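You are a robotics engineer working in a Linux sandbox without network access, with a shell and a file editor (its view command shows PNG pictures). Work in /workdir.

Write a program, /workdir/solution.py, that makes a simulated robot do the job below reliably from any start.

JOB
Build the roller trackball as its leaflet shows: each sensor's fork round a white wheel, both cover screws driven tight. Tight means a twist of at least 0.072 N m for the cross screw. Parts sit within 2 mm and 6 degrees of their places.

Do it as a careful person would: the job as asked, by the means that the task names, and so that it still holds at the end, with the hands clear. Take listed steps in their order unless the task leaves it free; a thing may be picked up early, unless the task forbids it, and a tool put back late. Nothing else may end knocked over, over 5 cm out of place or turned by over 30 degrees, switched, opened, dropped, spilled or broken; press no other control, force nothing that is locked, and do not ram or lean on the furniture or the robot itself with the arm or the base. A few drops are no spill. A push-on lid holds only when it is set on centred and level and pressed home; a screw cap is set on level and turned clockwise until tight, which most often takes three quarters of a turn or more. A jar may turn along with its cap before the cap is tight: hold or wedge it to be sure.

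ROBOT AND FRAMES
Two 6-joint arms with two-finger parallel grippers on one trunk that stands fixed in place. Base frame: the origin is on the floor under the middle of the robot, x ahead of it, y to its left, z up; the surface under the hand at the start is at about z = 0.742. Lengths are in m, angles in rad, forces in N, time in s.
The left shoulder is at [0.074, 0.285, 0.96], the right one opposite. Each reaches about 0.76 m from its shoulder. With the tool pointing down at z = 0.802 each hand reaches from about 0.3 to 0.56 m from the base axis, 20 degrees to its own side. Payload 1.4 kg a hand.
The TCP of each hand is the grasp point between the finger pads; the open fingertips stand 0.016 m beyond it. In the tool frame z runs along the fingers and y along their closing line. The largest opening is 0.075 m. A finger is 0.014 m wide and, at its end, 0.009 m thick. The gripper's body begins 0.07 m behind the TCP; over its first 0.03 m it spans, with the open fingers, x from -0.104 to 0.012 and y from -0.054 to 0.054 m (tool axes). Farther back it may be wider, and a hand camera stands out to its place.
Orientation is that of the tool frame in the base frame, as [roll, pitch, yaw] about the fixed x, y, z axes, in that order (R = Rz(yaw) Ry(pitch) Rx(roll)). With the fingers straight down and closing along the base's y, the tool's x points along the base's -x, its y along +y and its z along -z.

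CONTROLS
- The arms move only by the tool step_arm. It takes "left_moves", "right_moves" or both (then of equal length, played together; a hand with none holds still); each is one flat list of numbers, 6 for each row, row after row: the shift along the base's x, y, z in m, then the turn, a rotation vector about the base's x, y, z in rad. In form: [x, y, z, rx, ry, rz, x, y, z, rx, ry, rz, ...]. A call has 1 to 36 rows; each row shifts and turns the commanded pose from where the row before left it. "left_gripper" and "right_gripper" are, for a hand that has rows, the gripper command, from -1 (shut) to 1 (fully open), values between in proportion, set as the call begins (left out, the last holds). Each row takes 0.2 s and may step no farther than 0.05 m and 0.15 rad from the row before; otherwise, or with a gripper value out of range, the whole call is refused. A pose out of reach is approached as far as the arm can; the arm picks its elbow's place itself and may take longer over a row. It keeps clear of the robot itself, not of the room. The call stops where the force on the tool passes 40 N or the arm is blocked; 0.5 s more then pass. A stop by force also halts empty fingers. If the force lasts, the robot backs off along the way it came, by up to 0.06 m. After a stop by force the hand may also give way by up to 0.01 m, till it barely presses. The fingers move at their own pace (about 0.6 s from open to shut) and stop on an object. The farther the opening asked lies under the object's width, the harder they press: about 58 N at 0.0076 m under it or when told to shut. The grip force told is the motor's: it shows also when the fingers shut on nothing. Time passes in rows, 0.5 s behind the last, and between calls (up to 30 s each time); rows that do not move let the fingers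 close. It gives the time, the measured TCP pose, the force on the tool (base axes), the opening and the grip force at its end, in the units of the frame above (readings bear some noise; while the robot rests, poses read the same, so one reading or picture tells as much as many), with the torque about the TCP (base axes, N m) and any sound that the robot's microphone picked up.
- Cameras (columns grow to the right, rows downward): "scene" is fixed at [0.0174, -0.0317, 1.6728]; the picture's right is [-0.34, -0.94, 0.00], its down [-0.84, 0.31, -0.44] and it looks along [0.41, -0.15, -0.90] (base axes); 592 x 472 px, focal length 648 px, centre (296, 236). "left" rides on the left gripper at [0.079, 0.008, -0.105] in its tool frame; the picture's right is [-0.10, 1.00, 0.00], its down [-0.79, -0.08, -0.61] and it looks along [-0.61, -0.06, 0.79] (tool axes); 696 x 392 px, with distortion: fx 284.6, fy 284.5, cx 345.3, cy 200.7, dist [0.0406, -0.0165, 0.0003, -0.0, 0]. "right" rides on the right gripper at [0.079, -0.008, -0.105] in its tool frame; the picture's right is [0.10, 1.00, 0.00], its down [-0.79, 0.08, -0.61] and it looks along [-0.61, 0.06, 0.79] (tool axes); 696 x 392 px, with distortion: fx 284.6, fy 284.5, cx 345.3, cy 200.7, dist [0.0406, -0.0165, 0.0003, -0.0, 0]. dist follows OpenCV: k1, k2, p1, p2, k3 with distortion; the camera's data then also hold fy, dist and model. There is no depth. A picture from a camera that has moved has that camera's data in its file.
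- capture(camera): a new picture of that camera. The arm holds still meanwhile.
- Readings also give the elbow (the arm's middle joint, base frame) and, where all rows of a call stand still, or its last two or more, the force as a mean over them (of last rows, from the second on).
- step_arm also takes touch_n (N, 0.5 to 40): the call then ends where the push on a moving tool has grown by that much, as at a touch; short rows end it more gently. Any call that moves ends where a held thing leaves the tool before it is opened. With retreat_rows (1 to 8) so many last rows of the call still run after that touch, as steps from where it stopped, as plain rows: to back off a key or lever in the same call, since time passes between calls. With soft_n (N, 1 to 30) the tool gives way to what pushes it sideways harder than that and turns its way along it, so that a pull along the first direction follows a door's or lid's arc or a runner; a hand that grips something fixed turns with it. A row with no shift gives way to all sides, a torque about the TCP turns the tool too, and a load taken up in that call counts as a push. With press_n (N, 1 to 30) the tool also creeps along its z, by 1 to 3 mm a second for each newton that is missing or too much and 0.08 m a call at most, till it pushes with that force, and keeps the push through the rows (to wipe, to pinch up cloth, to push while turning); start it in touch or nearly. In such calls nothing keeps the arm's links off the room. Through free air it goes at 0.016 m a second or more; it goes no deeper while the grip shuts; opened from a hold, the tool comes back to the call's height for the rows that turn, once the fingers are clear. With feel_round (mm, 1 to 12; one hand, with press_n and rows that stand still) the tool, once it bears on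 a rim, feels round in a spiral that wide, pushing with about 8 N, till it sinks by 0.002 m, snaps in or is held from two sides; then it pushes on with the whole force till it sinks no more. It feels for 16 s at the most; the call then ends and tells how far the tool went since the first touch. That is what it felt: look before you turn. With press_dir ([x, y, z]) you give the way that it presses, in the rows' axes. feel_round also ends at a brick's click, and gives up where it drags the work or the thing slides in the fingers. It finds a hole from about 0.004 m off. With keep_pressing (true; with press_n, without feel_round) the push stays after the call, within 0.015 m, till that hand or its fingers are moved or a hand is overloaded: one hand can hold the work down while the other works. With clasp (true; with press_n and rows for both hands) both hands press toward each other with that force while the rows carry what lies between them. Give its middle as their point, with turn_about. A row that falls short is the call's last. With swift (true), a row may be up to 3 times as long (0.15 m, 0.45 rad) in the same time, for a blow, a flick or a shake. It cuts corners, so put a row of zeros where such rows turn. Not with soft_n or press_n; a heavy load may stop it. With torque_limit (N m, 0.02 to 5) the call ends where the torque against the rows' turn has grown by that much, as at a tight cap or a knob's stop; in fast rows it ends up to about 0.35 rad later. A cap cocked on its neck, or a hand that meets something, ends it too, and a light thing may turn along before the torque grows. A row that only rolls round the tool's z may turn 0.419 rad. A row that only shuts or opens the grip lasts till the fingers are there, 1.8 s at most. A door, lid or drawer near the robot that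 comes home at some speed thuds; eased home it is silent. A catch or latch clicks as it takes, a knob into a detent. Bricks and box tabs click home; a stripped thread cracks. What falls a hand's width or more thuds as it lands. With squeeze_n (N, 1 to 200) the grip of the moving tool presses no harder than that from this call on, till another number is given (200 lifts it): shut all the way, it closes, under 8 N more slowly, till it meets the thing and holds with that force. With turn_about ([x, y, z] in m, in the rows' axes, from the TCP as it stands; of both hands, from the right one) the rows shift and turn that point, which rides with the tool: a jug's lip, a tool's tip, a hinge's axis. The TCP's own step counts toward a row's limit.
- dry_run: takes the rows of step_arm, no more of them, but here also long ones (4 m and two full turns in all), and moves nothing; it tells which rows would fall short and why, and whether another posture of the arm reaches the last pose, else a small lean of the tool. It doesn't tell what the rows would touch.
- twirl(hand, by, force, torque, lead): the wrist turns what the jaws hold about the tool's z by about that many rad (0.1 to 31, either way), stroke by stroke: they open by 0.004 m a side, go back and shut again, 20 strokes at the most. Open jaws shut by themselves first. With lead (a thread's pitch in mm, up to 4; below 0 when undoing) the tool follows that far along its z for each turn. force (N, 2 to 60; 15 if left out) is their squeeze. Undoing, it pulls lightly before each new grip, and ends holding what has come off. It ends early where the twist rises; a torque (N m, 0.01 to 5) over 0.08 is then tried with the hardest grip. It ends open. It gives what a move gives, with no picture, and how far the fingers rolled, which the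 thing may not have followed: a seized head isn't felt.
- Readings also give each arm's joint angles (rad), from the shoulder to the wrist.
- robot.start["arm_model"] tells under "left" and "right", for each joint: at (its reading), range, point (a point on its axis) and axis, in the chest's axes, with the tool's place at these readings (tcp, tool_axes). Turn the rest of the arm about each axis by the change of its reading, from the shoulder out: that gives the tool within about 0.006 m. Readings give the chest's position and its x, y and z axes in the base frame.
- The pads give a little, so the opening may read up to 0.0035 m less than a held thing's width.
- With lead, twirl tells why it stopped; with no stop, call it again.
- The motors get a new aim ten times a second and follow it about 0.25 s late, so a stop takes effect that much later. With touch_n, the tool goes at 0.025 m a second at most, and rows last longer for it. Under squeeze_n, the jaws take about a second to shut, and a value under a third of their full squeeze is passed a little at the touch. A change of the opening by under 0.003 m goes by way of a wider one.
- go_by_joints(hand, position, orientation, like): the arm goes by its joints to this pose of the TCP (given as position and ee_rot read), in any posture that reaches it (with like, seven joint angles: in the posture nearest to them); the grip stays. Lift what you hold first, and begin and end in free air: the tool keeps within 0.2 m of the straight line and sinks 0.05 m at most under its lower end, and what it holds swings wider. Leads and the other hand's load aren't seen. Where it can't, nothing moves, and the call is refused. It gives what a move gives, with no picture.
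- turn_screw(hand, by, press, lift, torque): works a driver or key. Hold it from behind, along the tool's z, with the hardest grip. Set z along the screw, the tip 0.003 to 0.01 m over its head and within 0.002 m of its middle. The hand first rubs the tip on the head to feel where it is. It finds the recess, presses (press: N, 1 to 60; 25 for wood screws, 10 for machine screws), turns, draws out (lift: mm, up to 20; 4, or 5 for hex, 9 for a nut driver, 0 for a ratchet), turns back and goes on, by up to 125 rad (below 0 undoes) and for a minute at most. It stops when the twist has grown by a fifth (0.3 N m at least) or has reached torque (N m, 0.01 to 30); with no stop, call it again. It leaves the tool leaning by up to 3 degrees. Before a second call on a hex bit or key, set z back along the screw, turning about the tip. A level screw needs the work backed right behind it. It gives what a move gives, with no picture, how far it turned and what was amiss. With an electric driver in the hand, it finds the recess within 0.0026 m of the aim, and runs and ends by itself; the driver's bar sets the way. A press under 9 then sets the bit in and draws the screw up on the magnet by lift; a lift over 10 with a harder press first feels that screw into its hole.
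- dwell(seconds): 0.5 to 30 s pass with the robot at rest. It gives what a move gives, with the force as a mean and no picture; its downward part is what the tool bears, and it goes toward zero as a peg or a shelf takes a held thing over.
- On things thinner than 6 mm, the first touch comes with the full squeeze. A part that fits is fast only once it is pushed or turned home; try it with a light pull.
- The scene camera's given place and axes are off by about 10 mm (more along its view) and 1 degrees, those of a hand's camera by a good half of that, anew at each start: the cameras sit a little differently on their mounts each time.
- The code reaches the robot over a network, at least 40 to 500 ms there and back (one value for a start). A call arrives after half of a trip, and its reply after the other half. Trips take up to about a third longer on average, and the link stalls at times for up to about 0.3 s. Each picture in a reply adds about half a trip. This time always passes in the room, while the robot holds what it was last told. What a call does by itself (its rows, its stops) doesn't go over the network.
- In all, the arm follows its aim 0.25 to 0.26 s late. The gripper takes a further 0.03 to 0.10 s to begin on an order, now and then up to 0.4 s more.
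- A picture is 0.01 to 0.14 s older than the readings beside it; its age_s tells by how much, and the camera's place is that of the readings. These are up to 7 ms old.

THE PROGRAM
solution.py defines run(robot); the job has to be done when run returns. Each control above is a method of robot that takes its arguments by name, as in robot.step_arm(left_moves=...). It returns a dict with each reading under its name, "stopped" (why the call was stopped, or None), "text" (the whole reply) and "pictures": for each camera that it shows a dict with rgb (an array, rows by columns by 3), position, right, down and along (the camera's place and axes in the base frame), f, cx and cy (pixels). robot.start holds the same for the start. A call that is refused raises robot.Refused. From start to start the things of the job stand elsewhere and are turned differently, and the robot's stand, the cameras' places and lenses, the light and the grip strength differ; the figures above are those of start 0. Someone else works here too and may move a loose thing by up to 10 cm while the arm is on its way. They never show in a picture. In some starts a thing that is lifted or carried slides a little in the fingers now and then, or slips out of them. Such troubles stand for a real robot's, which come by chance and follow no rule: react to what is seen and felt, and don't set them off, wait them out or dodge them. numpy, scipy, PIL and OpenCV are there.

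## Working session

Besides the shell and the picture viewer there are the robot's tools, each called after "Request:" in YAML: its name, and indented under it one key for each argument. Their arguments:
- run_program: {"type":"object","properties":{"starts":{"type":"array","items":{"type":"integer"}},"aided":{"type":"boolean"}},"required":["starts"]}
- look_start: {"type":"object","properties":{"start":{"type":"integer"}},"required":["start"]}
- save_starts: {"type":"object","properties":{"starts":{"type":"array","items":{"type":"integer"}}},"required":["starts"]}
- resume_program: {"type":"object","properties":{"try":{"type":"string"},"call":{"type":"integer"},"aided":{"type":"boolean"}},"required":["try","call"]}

Start 0 reads:
time: 0.0
left_position: [0.2717, 0.0312, 0.9658]
left_ee_rot: [-3.136, 0.014, 3.124]
left_force: [0.3, 0.6, 0.3]
left_moment: [-0.01, 0.03, -0.02]
left_width: 0.0749
left_finger_force: 0.0
left_joint angles: [0.815, 0.374, 0.0, 1.435, 1.321, 1.576, 0.798]
left_elbow: [0.1402, 0.2135, 1.208]
right_position: [0.3525, -0.2926, 0.9633]
right_ee_rot: [3.128, 0.0, -3.131]
right_force: [0.3, 0.2, -0.3]
right_moment: [0.02, -0.03, 0.0]
right_width: 0.075
right_finger_force: 0.1
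right_joint angles: [0.017, 0.248, 0.0, 1.614, 1.281, 1.557, 0.007]
right_elbow: [0.1456, -0.2989, 1.215]
chest position: [-0.0, -0.0, 0.9601]
chest axes: [[1.0, 0.0, 0.0], [0.0, 1.0, 0.0], [0.0, 0.0, 1.0]]
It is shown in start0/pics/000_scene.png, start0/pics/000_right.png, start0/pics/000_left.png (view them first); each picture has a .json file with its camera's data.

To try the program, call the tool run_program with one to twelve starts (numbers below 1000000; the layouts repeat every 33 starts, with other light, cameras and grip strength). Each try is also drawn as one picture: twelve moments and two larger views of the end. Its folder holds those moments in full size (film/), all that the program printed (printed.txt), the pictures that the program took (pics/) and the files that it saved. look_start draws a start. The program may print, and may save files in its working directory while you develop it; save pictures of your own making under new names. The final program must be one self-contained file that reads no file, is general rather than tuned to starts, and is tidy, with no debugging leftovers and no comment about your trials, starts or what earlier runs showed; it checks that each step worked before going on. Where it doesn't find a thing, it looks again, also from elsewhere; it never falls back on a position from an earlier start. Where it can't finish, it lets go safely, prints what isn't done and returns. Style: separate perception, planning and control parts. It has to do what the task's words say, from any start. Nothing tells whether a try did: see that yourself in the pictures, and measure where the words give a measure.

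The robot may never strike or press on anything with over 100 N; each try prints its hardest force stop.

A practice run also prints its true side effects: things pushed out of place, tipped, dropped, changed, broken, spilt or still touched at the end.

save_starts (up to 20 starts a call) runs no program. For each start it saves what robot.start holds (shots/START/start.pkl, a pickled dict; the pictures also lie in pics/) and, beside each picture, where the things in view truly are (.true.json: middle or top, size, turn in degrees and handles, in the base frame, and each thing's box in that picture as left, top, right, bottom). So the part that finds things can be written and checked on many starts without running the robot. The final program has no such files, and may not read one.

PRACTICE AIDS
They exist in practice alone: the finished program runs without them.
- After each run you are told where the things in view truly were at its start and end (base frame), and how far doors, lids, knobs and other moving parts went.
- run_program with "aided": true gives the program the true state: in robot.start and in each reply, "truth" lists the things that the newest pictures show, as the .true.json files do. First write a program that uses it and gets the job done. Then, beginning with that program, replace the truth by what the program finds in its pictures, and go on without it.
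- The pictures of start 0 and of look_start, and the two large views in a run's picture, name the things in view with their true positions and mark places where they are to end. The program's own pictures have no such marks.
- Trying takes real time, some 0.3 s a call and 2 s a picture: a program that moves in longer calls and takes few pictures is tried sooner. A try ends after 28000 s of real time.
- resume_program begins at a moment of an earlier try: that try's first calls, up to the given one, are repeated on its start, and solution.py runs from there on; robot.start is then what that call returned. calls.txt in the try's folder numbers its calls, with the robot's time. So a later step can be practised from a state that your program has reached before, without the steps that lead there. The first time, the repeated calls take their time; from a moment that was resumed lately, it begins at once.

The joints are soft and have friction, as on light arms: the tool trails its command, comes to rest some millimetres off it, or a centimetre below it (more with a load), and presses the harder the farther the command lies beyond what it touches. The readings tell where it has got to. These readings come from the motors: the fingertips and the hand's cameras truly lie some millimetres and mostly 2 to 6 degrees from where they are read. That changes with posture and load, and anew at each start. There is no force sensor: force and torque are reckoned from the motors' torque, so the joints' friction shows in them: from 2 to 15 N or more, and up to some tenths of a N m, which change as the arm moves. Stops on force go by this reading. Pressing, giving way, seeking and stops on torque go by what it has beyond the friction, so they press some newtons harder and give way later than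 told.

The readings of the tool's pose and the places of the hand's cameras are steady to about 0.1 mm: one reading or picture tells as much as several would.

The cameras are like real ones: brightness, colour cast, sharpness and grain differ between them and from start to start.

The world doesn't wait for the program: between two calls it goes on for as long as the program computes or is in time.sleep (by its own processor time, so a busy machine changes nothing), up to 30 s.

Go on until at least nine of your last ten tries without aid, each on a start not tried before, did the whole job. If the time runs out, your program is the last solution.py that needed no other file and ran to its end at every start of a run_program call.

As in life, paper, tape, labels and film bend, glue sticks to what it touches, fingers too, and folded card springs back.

```bash
cd /workdir; ls -laR . | head -50; cat start0/pics/*.json
```

```text
.:
total 16
drwxr-xr-x  4 agent agent 4096 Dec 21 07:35 .
drwxr-xr-x 22 root  root  4096 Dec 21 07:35 ..
drwxr-xr-x  2 agent agent 4096 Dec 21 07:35 pics
drwxr-xr-x  3 agent agent 4096 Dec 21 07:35 start0

./pics:
total 8
drwxr-xr-x 2 agent agent 4096 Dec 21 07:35 .
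drwxr-xr-x 4 agent agent 4096 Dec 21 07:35 ..

./start0:
total 12
drwxr-xr-x 3 agent agent 4096 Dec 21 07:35 .
drwxr-xr-x 4 agent agent 4096 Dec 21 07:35 ..
drwxr-xr-x 2 agent agent 4096 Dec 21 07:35 pics

./start0/pics:
total 1156
drwxr-xr-x 2 agent agent   4096 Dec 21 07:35 .
drwxr-xr-x 3 agent agent   4096 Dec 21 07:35 ..
-rw-r--r-- 1 agent agent    276 Jan  1  1970 000_left.json
-rw-r--r-- 1 agent agent 367555 Jan  1  1970 000_left.png
-rw-r--r-- 1 agent agent    273 Jan  1  1970 000_right.json
-rw-r--r-- 1 agent agent 355398 Jan  1  1970 000_right.png
-rw-r--r-- 1 agent agent    200 Jan  1  1970 000_scene.json
-rw-r--r-- 1 agent agent 434196 Jan  1  1970 000_scene.png
{"position": [0.1905, 0.0412, 1.0681], "right": [0.1138, 0.9935, -0.0043], "down": [0.7774, -0.0864, 0.6231], "along": [0.6185, -0.0742, -0.7822], "f": 284.6, "cx": 345.3, "cy": 200.7, "fy": 284.5, "dist": [0.0406, -0.0165, 0.0003, -0.0, 0], "model": "radial", "age_s": 0.036}{"position": [0.2736, -0.3031, 1.068], "right": [-0.1081, 0.9941, 0.013], "down": [0.7864, 0.0774, 0.6128], "along": [0.6081, 0.0766, -0.7901], "f": 284.6, "cx": 345.3, "cy": 200.7, "fy": 284.5, "dist": [0.0406, -0.0165, 0.0003, -0.0, 0], "model": "radial", "age_s": 0.043}{"position": [0.0174, -0.0317, 1.6728], "right": [-0.3435, -0.9392, 0.0], "down": [-0.8427, 0.3082, -0.4416], "along": [0.4147, -0.1517, -0.8972], "f": 648.4, "cx": 296.0, "cy": 236.0, "age_s": 0.086}
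```

View /workdir/start0/pics/000_scene.png

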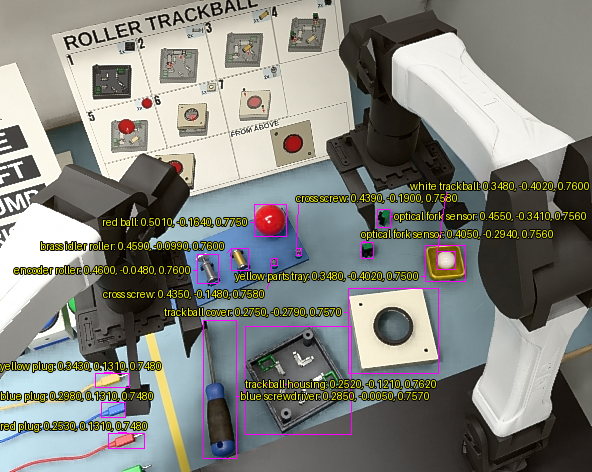

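View /workdir/start0/pics/000_right.png

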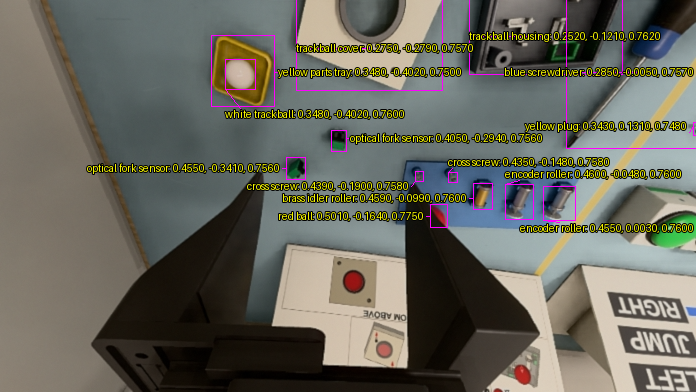

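View /workdir/start0/pics/000_left.png

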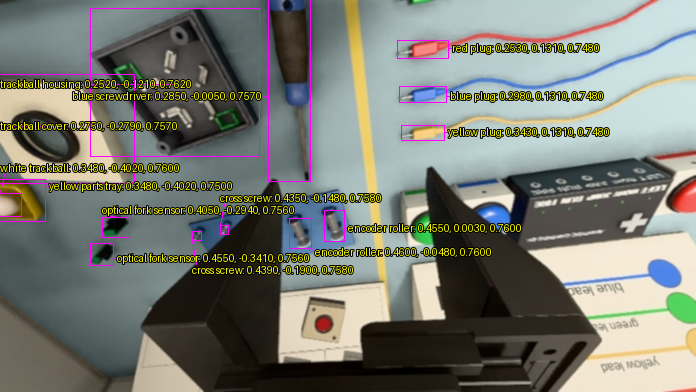

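Request:
save_starts:
  starts: [0,1,2,3,4,5,6,7,8,9,10,11,12,13,14,15,16,17,18,19]

```text
shots/0: start.pkl, pics/000_scene.true.json, pics/000_right.true.json, pics/000_left.true.json
shots/1: start.pkl, pics/000_scene.true.json, pics/000_right.true.json, pics/000_left.true.json
shots/2: start.pkl, pics/000_scene.true.json, pics/000_right.true.json, pics/000_left.true.json
shots/3: start.pkl, pics/000_scene.true.json, pics/000_right.true.json, pics/000_left.true.json
shots/4: start.pkl, pics/000_scene.true.json, pics/000_right.true.json, pics/000_left.true.json
shots/5: start.pkl, pics/000_scene.true.json, pics/000_right.true.json, pics/000_left.true.json
shots/6: start.pkl, pics/000_scene.true.json, pics/000_right.true.json, pics/000_left.true.json
shots/7: start.pkl, pics/000_scene.true.json, pics/000_right.true.json, pics/000_left.true.json
shots/8: start.pkl, pics/000_scene.true.json, pics/000_right.true.json, pics/000_left.true.json
shots/9: start.pkl, pics/000_scene.true.json, pics/000_right.true.json, pics/000_left.true.json
shots/10: start.pkl, pics/000_scene.true.json, pics/000_right.true.json, pics/000_left.true.json
shots/11: start.pkl, pics/000_scene.true.json, pics/000_right.true.json, pics/000_left.true.json
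shots/12: start.pkl, pics/000_scene.true.json, pics/000_right.true.json, pics/000_left.true.json
shots/13: start.pkl, pics/000_scene.true.json, pics/000_right.true.json, pics/000_left.true.json
shots/14: start.pkl, pics/000_scene.true.json, pics/000_right.true.json, pics/000_left.true.json
shots/15: start.pkl, pics/000_scene.true.json, pics/000_right.true.json, pics/000_left.true.json
shots/16: start.pkl, pics/000_scene.true.json, pics/000_right.true.json, pics/000_left.true.json
shots/17: start.pkl, pics/000_scene.true.json, pics/000_right.true.json, pics/000_left.true.json
shots/18: start.pkl, pics/000_scene.true.json, pics/000_right.true.json, pics/000_left.true.json
shots/19: start.pkl, pics/000_scene.true.json, pics/000_right.true.json, pics/000_left.true.json
```

```bash
cd /workdir; nproc; free -g; python3 -c "import cv2, numpy, scipy, PIL; print(cv2.__version__, numpy.__version__, scipy.__version__, PIL.__version__)"; python3 --version; pip list 2>/dev/null
```

```text
2
               total        used        free      shared  buff/cache   available
Mem:               3           0           3           0           0           3
Swap:              0           0           0
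4.12.0 2.3.5 1.16.1 12.3.0
Python 3.13.15
```

```bash
cd /workdir; ls -R shots/0; cat shots/0/pics/000_scene.true.json; python3 -c "
import pickle
s=pickle.load(open('shots/0/start.pkl','rb'))
for k,v in s.items():
    if k=='pictures':
        for c,p in v.items():
            print(c,{kk:(vv if kk!='rgb' else vv.shape) for kk,vv in p.items()})
    else: print(k,':',v)
"
```

```text
shots/0:
pics
start.pkl

shots/0/pics:
000_left.json
000_left.png
000_left.true.json
000_right.json
000_right.png
000_right.true.json
000_scene.json
000_scene.png
000_scene.true.json
{"time_s": 0.0, "things": [{"name": "trackball housing", "centre": [0.252, -0.121, 0.762], "size": [0.112, 0.112, 0.041], "yaw": -170.0, "tilt": 0, "foot_top_z": [0.742, 0.783], "box": [245, 326, 351, 434]}, {"name": "encoder roller", "centre": [0.455, 0.003, 0.76], "size": [0.021, 0.021, 0.044], "yaw": -85.0, "tilt": 90, "foot_top_z": [0.749, 0.771]}, {"name": "encoder roller", "centre": [0.46, -0.048, 0.76], "size": [0.021, 0.021, 0.044], "yaw": -85.0, "tilt": 90, "foot_top_z": [0.749, 0.771], "box": [197, 254, 218, 283]}, {"name": "brass idler roller", "centre": [0.459, -0.099, 0.76], "size": [0.015, 0.015, 0.032], "yaw": -85.0, "tilt": 90, "foot_top_z": [0.752, 0.768], "box": [231, 248, 248, 270]}, {"name": "optical fork sensor", "centre": [0.405, -0.294, 0.756], "size": [0.016, 0.016, 0.028], "yaw": -95.0, "tilt": 0, "foot_top_z": [0.742, 0.77], "box": [361, 242, 373, 258]}, {"name": "optical fork sensor", "centre": [0.455, -0.341, 0.756], "size": [0.016, 0.016, 0.028], "yaw": 134.0, "tilt": 0, "foot_top_z": [0.742, 0.77], "box": [377, 209, 390, 227]}, {"name": "red ball", "centre": [0.501, -0.164, 0.775], "size": [0.051, 0.051, 0.051], "yaw": 95.0, "tilt": 0, "foot_top_z": [0.75, 0.801], "box": [254, 204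, 286, 236]}, {"name": "trackball cover", "centre": [0.275, -0.279, 0.757], "size": [0.112, 0.112, 0.031], "yaw": -102.0, "tilt": 0, "foot_top_z": [0.742, 0.773], "box": [348, 288, 438, 373]}, {"name": "cross screw", "centre": [0.435, -0.148, 0.758], "size": [0.009, 0.009, 0.02], "yaw": 95.0, "tilt": 0, "foot_top_z": [0.748, 0.768], "box": [271, 258, 277, 265]}, {"name": "cross screw", "centre": [0.439, -0.19, 0.758], "size": [0.009, 0.009, 0.02], "yaw": 95.0, "tilt": 0, "foot_top_z": [0.748, 0.768], "box": [296, 248, 301, 255]}, {"name": "blue screwdriver", "centre": [0.285, -0.005, 0.757], "size": [0.204, 0.034, 0.031], "yaw": -8.0, "tilt": 0, "foot_top_z": [0.742, 0.773], "handles": [[0.229, 0.002, 0.757]], "box": [203, 320, 236, 458]}, {"name": "white trackball", "centre": [0.348, -0.402, 0.76], "size": [0.028, 0.028, 0.028], "yaw": 75.0, "tilt": 0, "foot_top_z": [0.746, 0.774], "box": [437, 251, 455, 269]}, {"name": "blue plug", "centre": [0.298, 0.131, 0.748], "size": [0.012, 0.012, 0.05], "yaw": -90.0, "tilt": 90, "foot_top_z": [0.742, 0.754], "box": [101, 402, 125, 417]}, {"name": "red plug", "centre": [0.253, 0.131, 0.748], "size": [0.012, 0.012, 0.05], "yaw": -90.0, "tilt": 90, "foot_top_z": [0.742, 0.754], "box": [108, 433, 144, 448]}, {"name": "yellow parts tray", "centre": [0.348, -0.402, 0.75], "size": [0.054, 0.054, 0.016], "yaw": 75.0, "tilt": 0, "foot_top_z": [0.742, 0.758], "box": [425, 245, 465, 281]}, {"name": "yellow plug", "centre": [0.343, 0.131, 0.748], "size": [0.012, 0.012, 0.05], "yaw": -90.0, "tilt": 90, "foot_top_z": [0.742, 0.754], "box": [95, 373, 129, 387]}]}stopped : None
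text : time: 0.0
left_position: [0.2717, 0.0312, 0.9658]
left_ee_rot: [-3.136, 0.014, 3.124]
left_force: [0.3, 0.6, 0.3]
left_moment: [-0.01, 0.03, -0.02]
left_width: 0.0749
left_finger_force: 0.0
left_joint angles: [0.815, 0.374, 0.0, 1.435, 1.321, 1.576, 0.798]
left_elbow: [0.1402, 0.2135, 1.208]
right_position: [0.3525, -0.2926, 0.9633]
right_ee_rot: [3.128, 0.0, -3.131]
right_force: [0.3, 0.2, -0.3]
right_moment: [0.02, -0.03, 0.0]
right_width: 0.075
right_finger_force: 0.1
right_joint angles: [0.017, 0.248, 0.0, 1.614, 1.281, 1.557, 0.007]
right_elbow: [0.1456, -0.2989, 1.215]
chest position: [-0.0, -0.0, 0.9601]
chest axes: [[1.0, 0.0, 0.0], [0.0, 1.0, 0.0], [0.0, 0.0, 1.0]]
time : 0.0
left_position : [0.2717, 0.0312, 0.9658]
left_ee_rot : [-3.136, 0.014, 3.124]
left_force : [0.3, 0.6, 0.3]
left_moment : [-0.01, 0.03, -0.02]
left_width : 0.0749
left_finger_force : 0.0
left_joint angles : [0.815, 0.374, 0.0, 1.435, 1.321, 1.576, 0.798]
left_elbow : [0.1402, 0.2135, 1.208]
right_position : [0.3525, -0.2926, 0.9633]
right_ee_rot : [3.128, 0.0, -3.131]
right_force : [0.3, 0.2, -0.3]
right_moment : [0.02, -0.03, 0.0]
right_width : 0.075
right_finger_force : 0.1
right_joint angles : [0.017, 0.248, 0.0, 1.614, 1.281, 1.557, 0.007]
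right_elbow : [0.1456, -0.2989, 1.215]
chest position : [-0.0, -0.0, 0.9601]
chest axes : [[1.0, 0.0, 0.0], [0.0, 1.0, 0.0], [0.0, 0.0, 1.0]]
scene {'position': array([ 0.0174, -0.0317,  1.6728]), 'right': array([-0.3435, -0.9392,  0.    ]), 'down': array([-0.8427,  0.3082, -0.4416]), 'along': array([ 0.4147, -0.1517, -0.8972]), 'f': 648.4, 'cx': 296.0, 'cy': 236.0, 'age_s': 0.086, 'rgb': (472, 592, 3)}
right {'position': array([ 0.2736, -0.3031,  1.068 ]), 'right': array([-0.1081,  0.9941,  0.013 ]), 'down': array([0.7864, 0.0774, 0.6128]), 'along': array([ 0.6081,  0.0766, -0.7901]), 'f': 284.6, 'cx': 345.3, 'cy': 200.7, 'fy': 284.5, 'dist': array([ 0.0406, -0.0165,  0.0003, -0.    ,  0.    ]), 'model': 'radial', 'age_s': 0.043, 'rgb': (392, 696, 3)}
left {'position': array([0.1905, 0.0412, 1.0681]), 'right': array([ 0.1138,  0.9935, -0.0043]), 'down': array([ 0.7774, -0.0864,  0.6231]), 'along': array([ 0.6185, -0.0742, -0.7822]), 'f': 284.6, 'cx': 345.3, 'cy': 200.7, 'fy': 284.5, 'dist': array([ 0.0406, -0.0165,  0.0003, -0.    ,  0.    ]), 'model': 'radial', 'age_s': 0.036, 'rgb': (392, 696, 3)}
arm_model : {'left': {'at': [0.81437, 0.37298, 0.0, 1.43414, 1.32174, 1.57673, 0.79744], 'range': [[-2.58309, 3.01942], [-1.53589, 2.05949], [0.0, 0.0], [0.03491, 3.05433], [-1.53589, 1.53589], [0.03491, 3.10669], [-2.05949, 2.05949]], 'point': [[0.06, 0.3, -0.0409], [0.0737, 0.2854, 0.0], [0.0737, 0.2854, 0.0], [0.1397, 0.2155, 0.2458], [0.3128, 0.032, 0.2468], [0.3406, 0.0026, 0.1733], [0.314, 0.0311, 0.1375]], 'axis': [[0.0, 0.0, -1.0], [0.7273, 0.6863, 0.0], [0.0, 0.0, 0.0], [0.7273, 0.6863, 0.0], [0.7273, 0.6863, 0.0], [0.6862, -0.7273, 0.0128], [-0.013, 0.0053, 0.9999]], 'slides': [False, False, False, False, False, False, False], 'tcp': [0.2717, 0.0312, 0.006], 'tool_axes':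 [[-0.9998, 0.0169, -0.0131], [0.017, 0.9998, -0.005], [0.013, -0.0053, -0.9999]]}, 'right': {'at': [0.0171, 0.24731, 0.0, 1.61373, 1.28055, 1.55718, 0.00733], 'range': [[-2.58309, 3.01942], [-1.53589, 2.05949], [0.0, 0.0], [0.03491, 3.05433], [-1.53589, 1.53589], [0.03491, 3.10669], [-2.05949, 2.05949]], 'point': [[0.06, -0.3, -0.0409], [0.08, -0.2996, 0.0], [0.08, -0.2996, 0.0], [0.1446, -0.2985, 0.256], [0.3965, -0.2942, 0.2433], [0.436, -0.2936, 0.1693], [0.3965, -0.2938, 0.134]], 'axis': [[0.0, 0.0, 1.0], [-0.017, 0.9999, 0.0], [0.0, 0.0, 0.0], [-0.017, 0.9999, 0.0], [-0.017, 0.9999, 0.0], [-0.9999, -0.017, 0.0001], [-0.0003, 0.0137, -0.9999]], 'slides': [False, False, False, False, False, False, False], 'tcp': [0.3524, -0.2924, 0.0031], 'tool_axes': [[-1.0, -0.0097, 0.0002], [-0.0097, 0.9999, 0.0137], [-0.0003, 0.0137, -0.9999]]}}
```

Request:
save_starts:
  starts: [20,21,22,23,24,25,26,27,28,29,30,31,32]

```text
shots/20: start.pkl, pics/000_scene.true.json, pics/000_right.true.json, pics/000_left.true.json
shots/21: start.pkl, pics/000_scene.true.json, pics/000_right.true.json, pics/000_left.true.json
shots/22: start.pkl, pics/000_scene.true.json, pics/000_right.true.json, pics/000_left.true.json
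shots/23: start.pkl, pics/000_scene.true.json, pics/000_right.true.json, pics/000_left.true.json
shots/24: start.pkl, pics/000_scene.true.json, pics/000_right.true.json, pics/000_left.true.json
shots/25: start.pkl, pics/000_scene.true.json, pics/000_right.true.json, pics/000_left.true.json
shots/26: start.pkl, pics/000_scene.true.json, pics/000_right.true.json, pics/000_left.true.json
shots/27: start.pkl, pics/000_scene.true.json, pics/000_right.true.json, pics/000_left.true.json
shots/28: start.pkl, pics/000_scene.true.json, pics/000_right.true.json, pics/000_left.true.json
shots/29: start.pkl, pics/000_scene.true.json, pics/000_right.true.json, pics/000_left.true.json
shots/30: start.pkl, pics/000_scene.true.json, pics/000_right.true.json, pics/000_left.true.json
shots/31: start.pkl, pics/000_scene.true.json, pics/000_right.true.json, pics/000_left.true.json
shots/32: start.pkl, pics/000_scene.true.json, pics/000_right.true.json, pics/000_left.true.json
```

```bash
cd /workdir; mkdir -p tmp; python3 -c "
import cv2,numpy as np
im=cv2.imread('shots/0/pics/000_scene.png')
cv2.imwrite('tmp/a.png',cv2.resize(im[0:200,40:360],None,fx=4,fy=4,interpolation=cv2.INTER_CUBIC))
cv2.imwrite('tmp/b.png',cv2.resize(im[190:470,160:480],None,fx=4,fy=4,interpolation=cv2.INTER_CUBIC))
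for g in range(0,33,9):
    ims=[cv2.imread(f'shots/{min(i,32)}/pics/000_scene.png') for i in range(g,g+9)]
    for i,m in enumerate(ims): cv2.putText(m,str(g+i),(5,25),0,1,(0,255,255),2)
    cv2.imwrite(f'tmp/m{g}.png',np.vstack([np.hstack(ims[i:i+3]) for i in (0,3,6)]))
"
```

```text
(no output)
```

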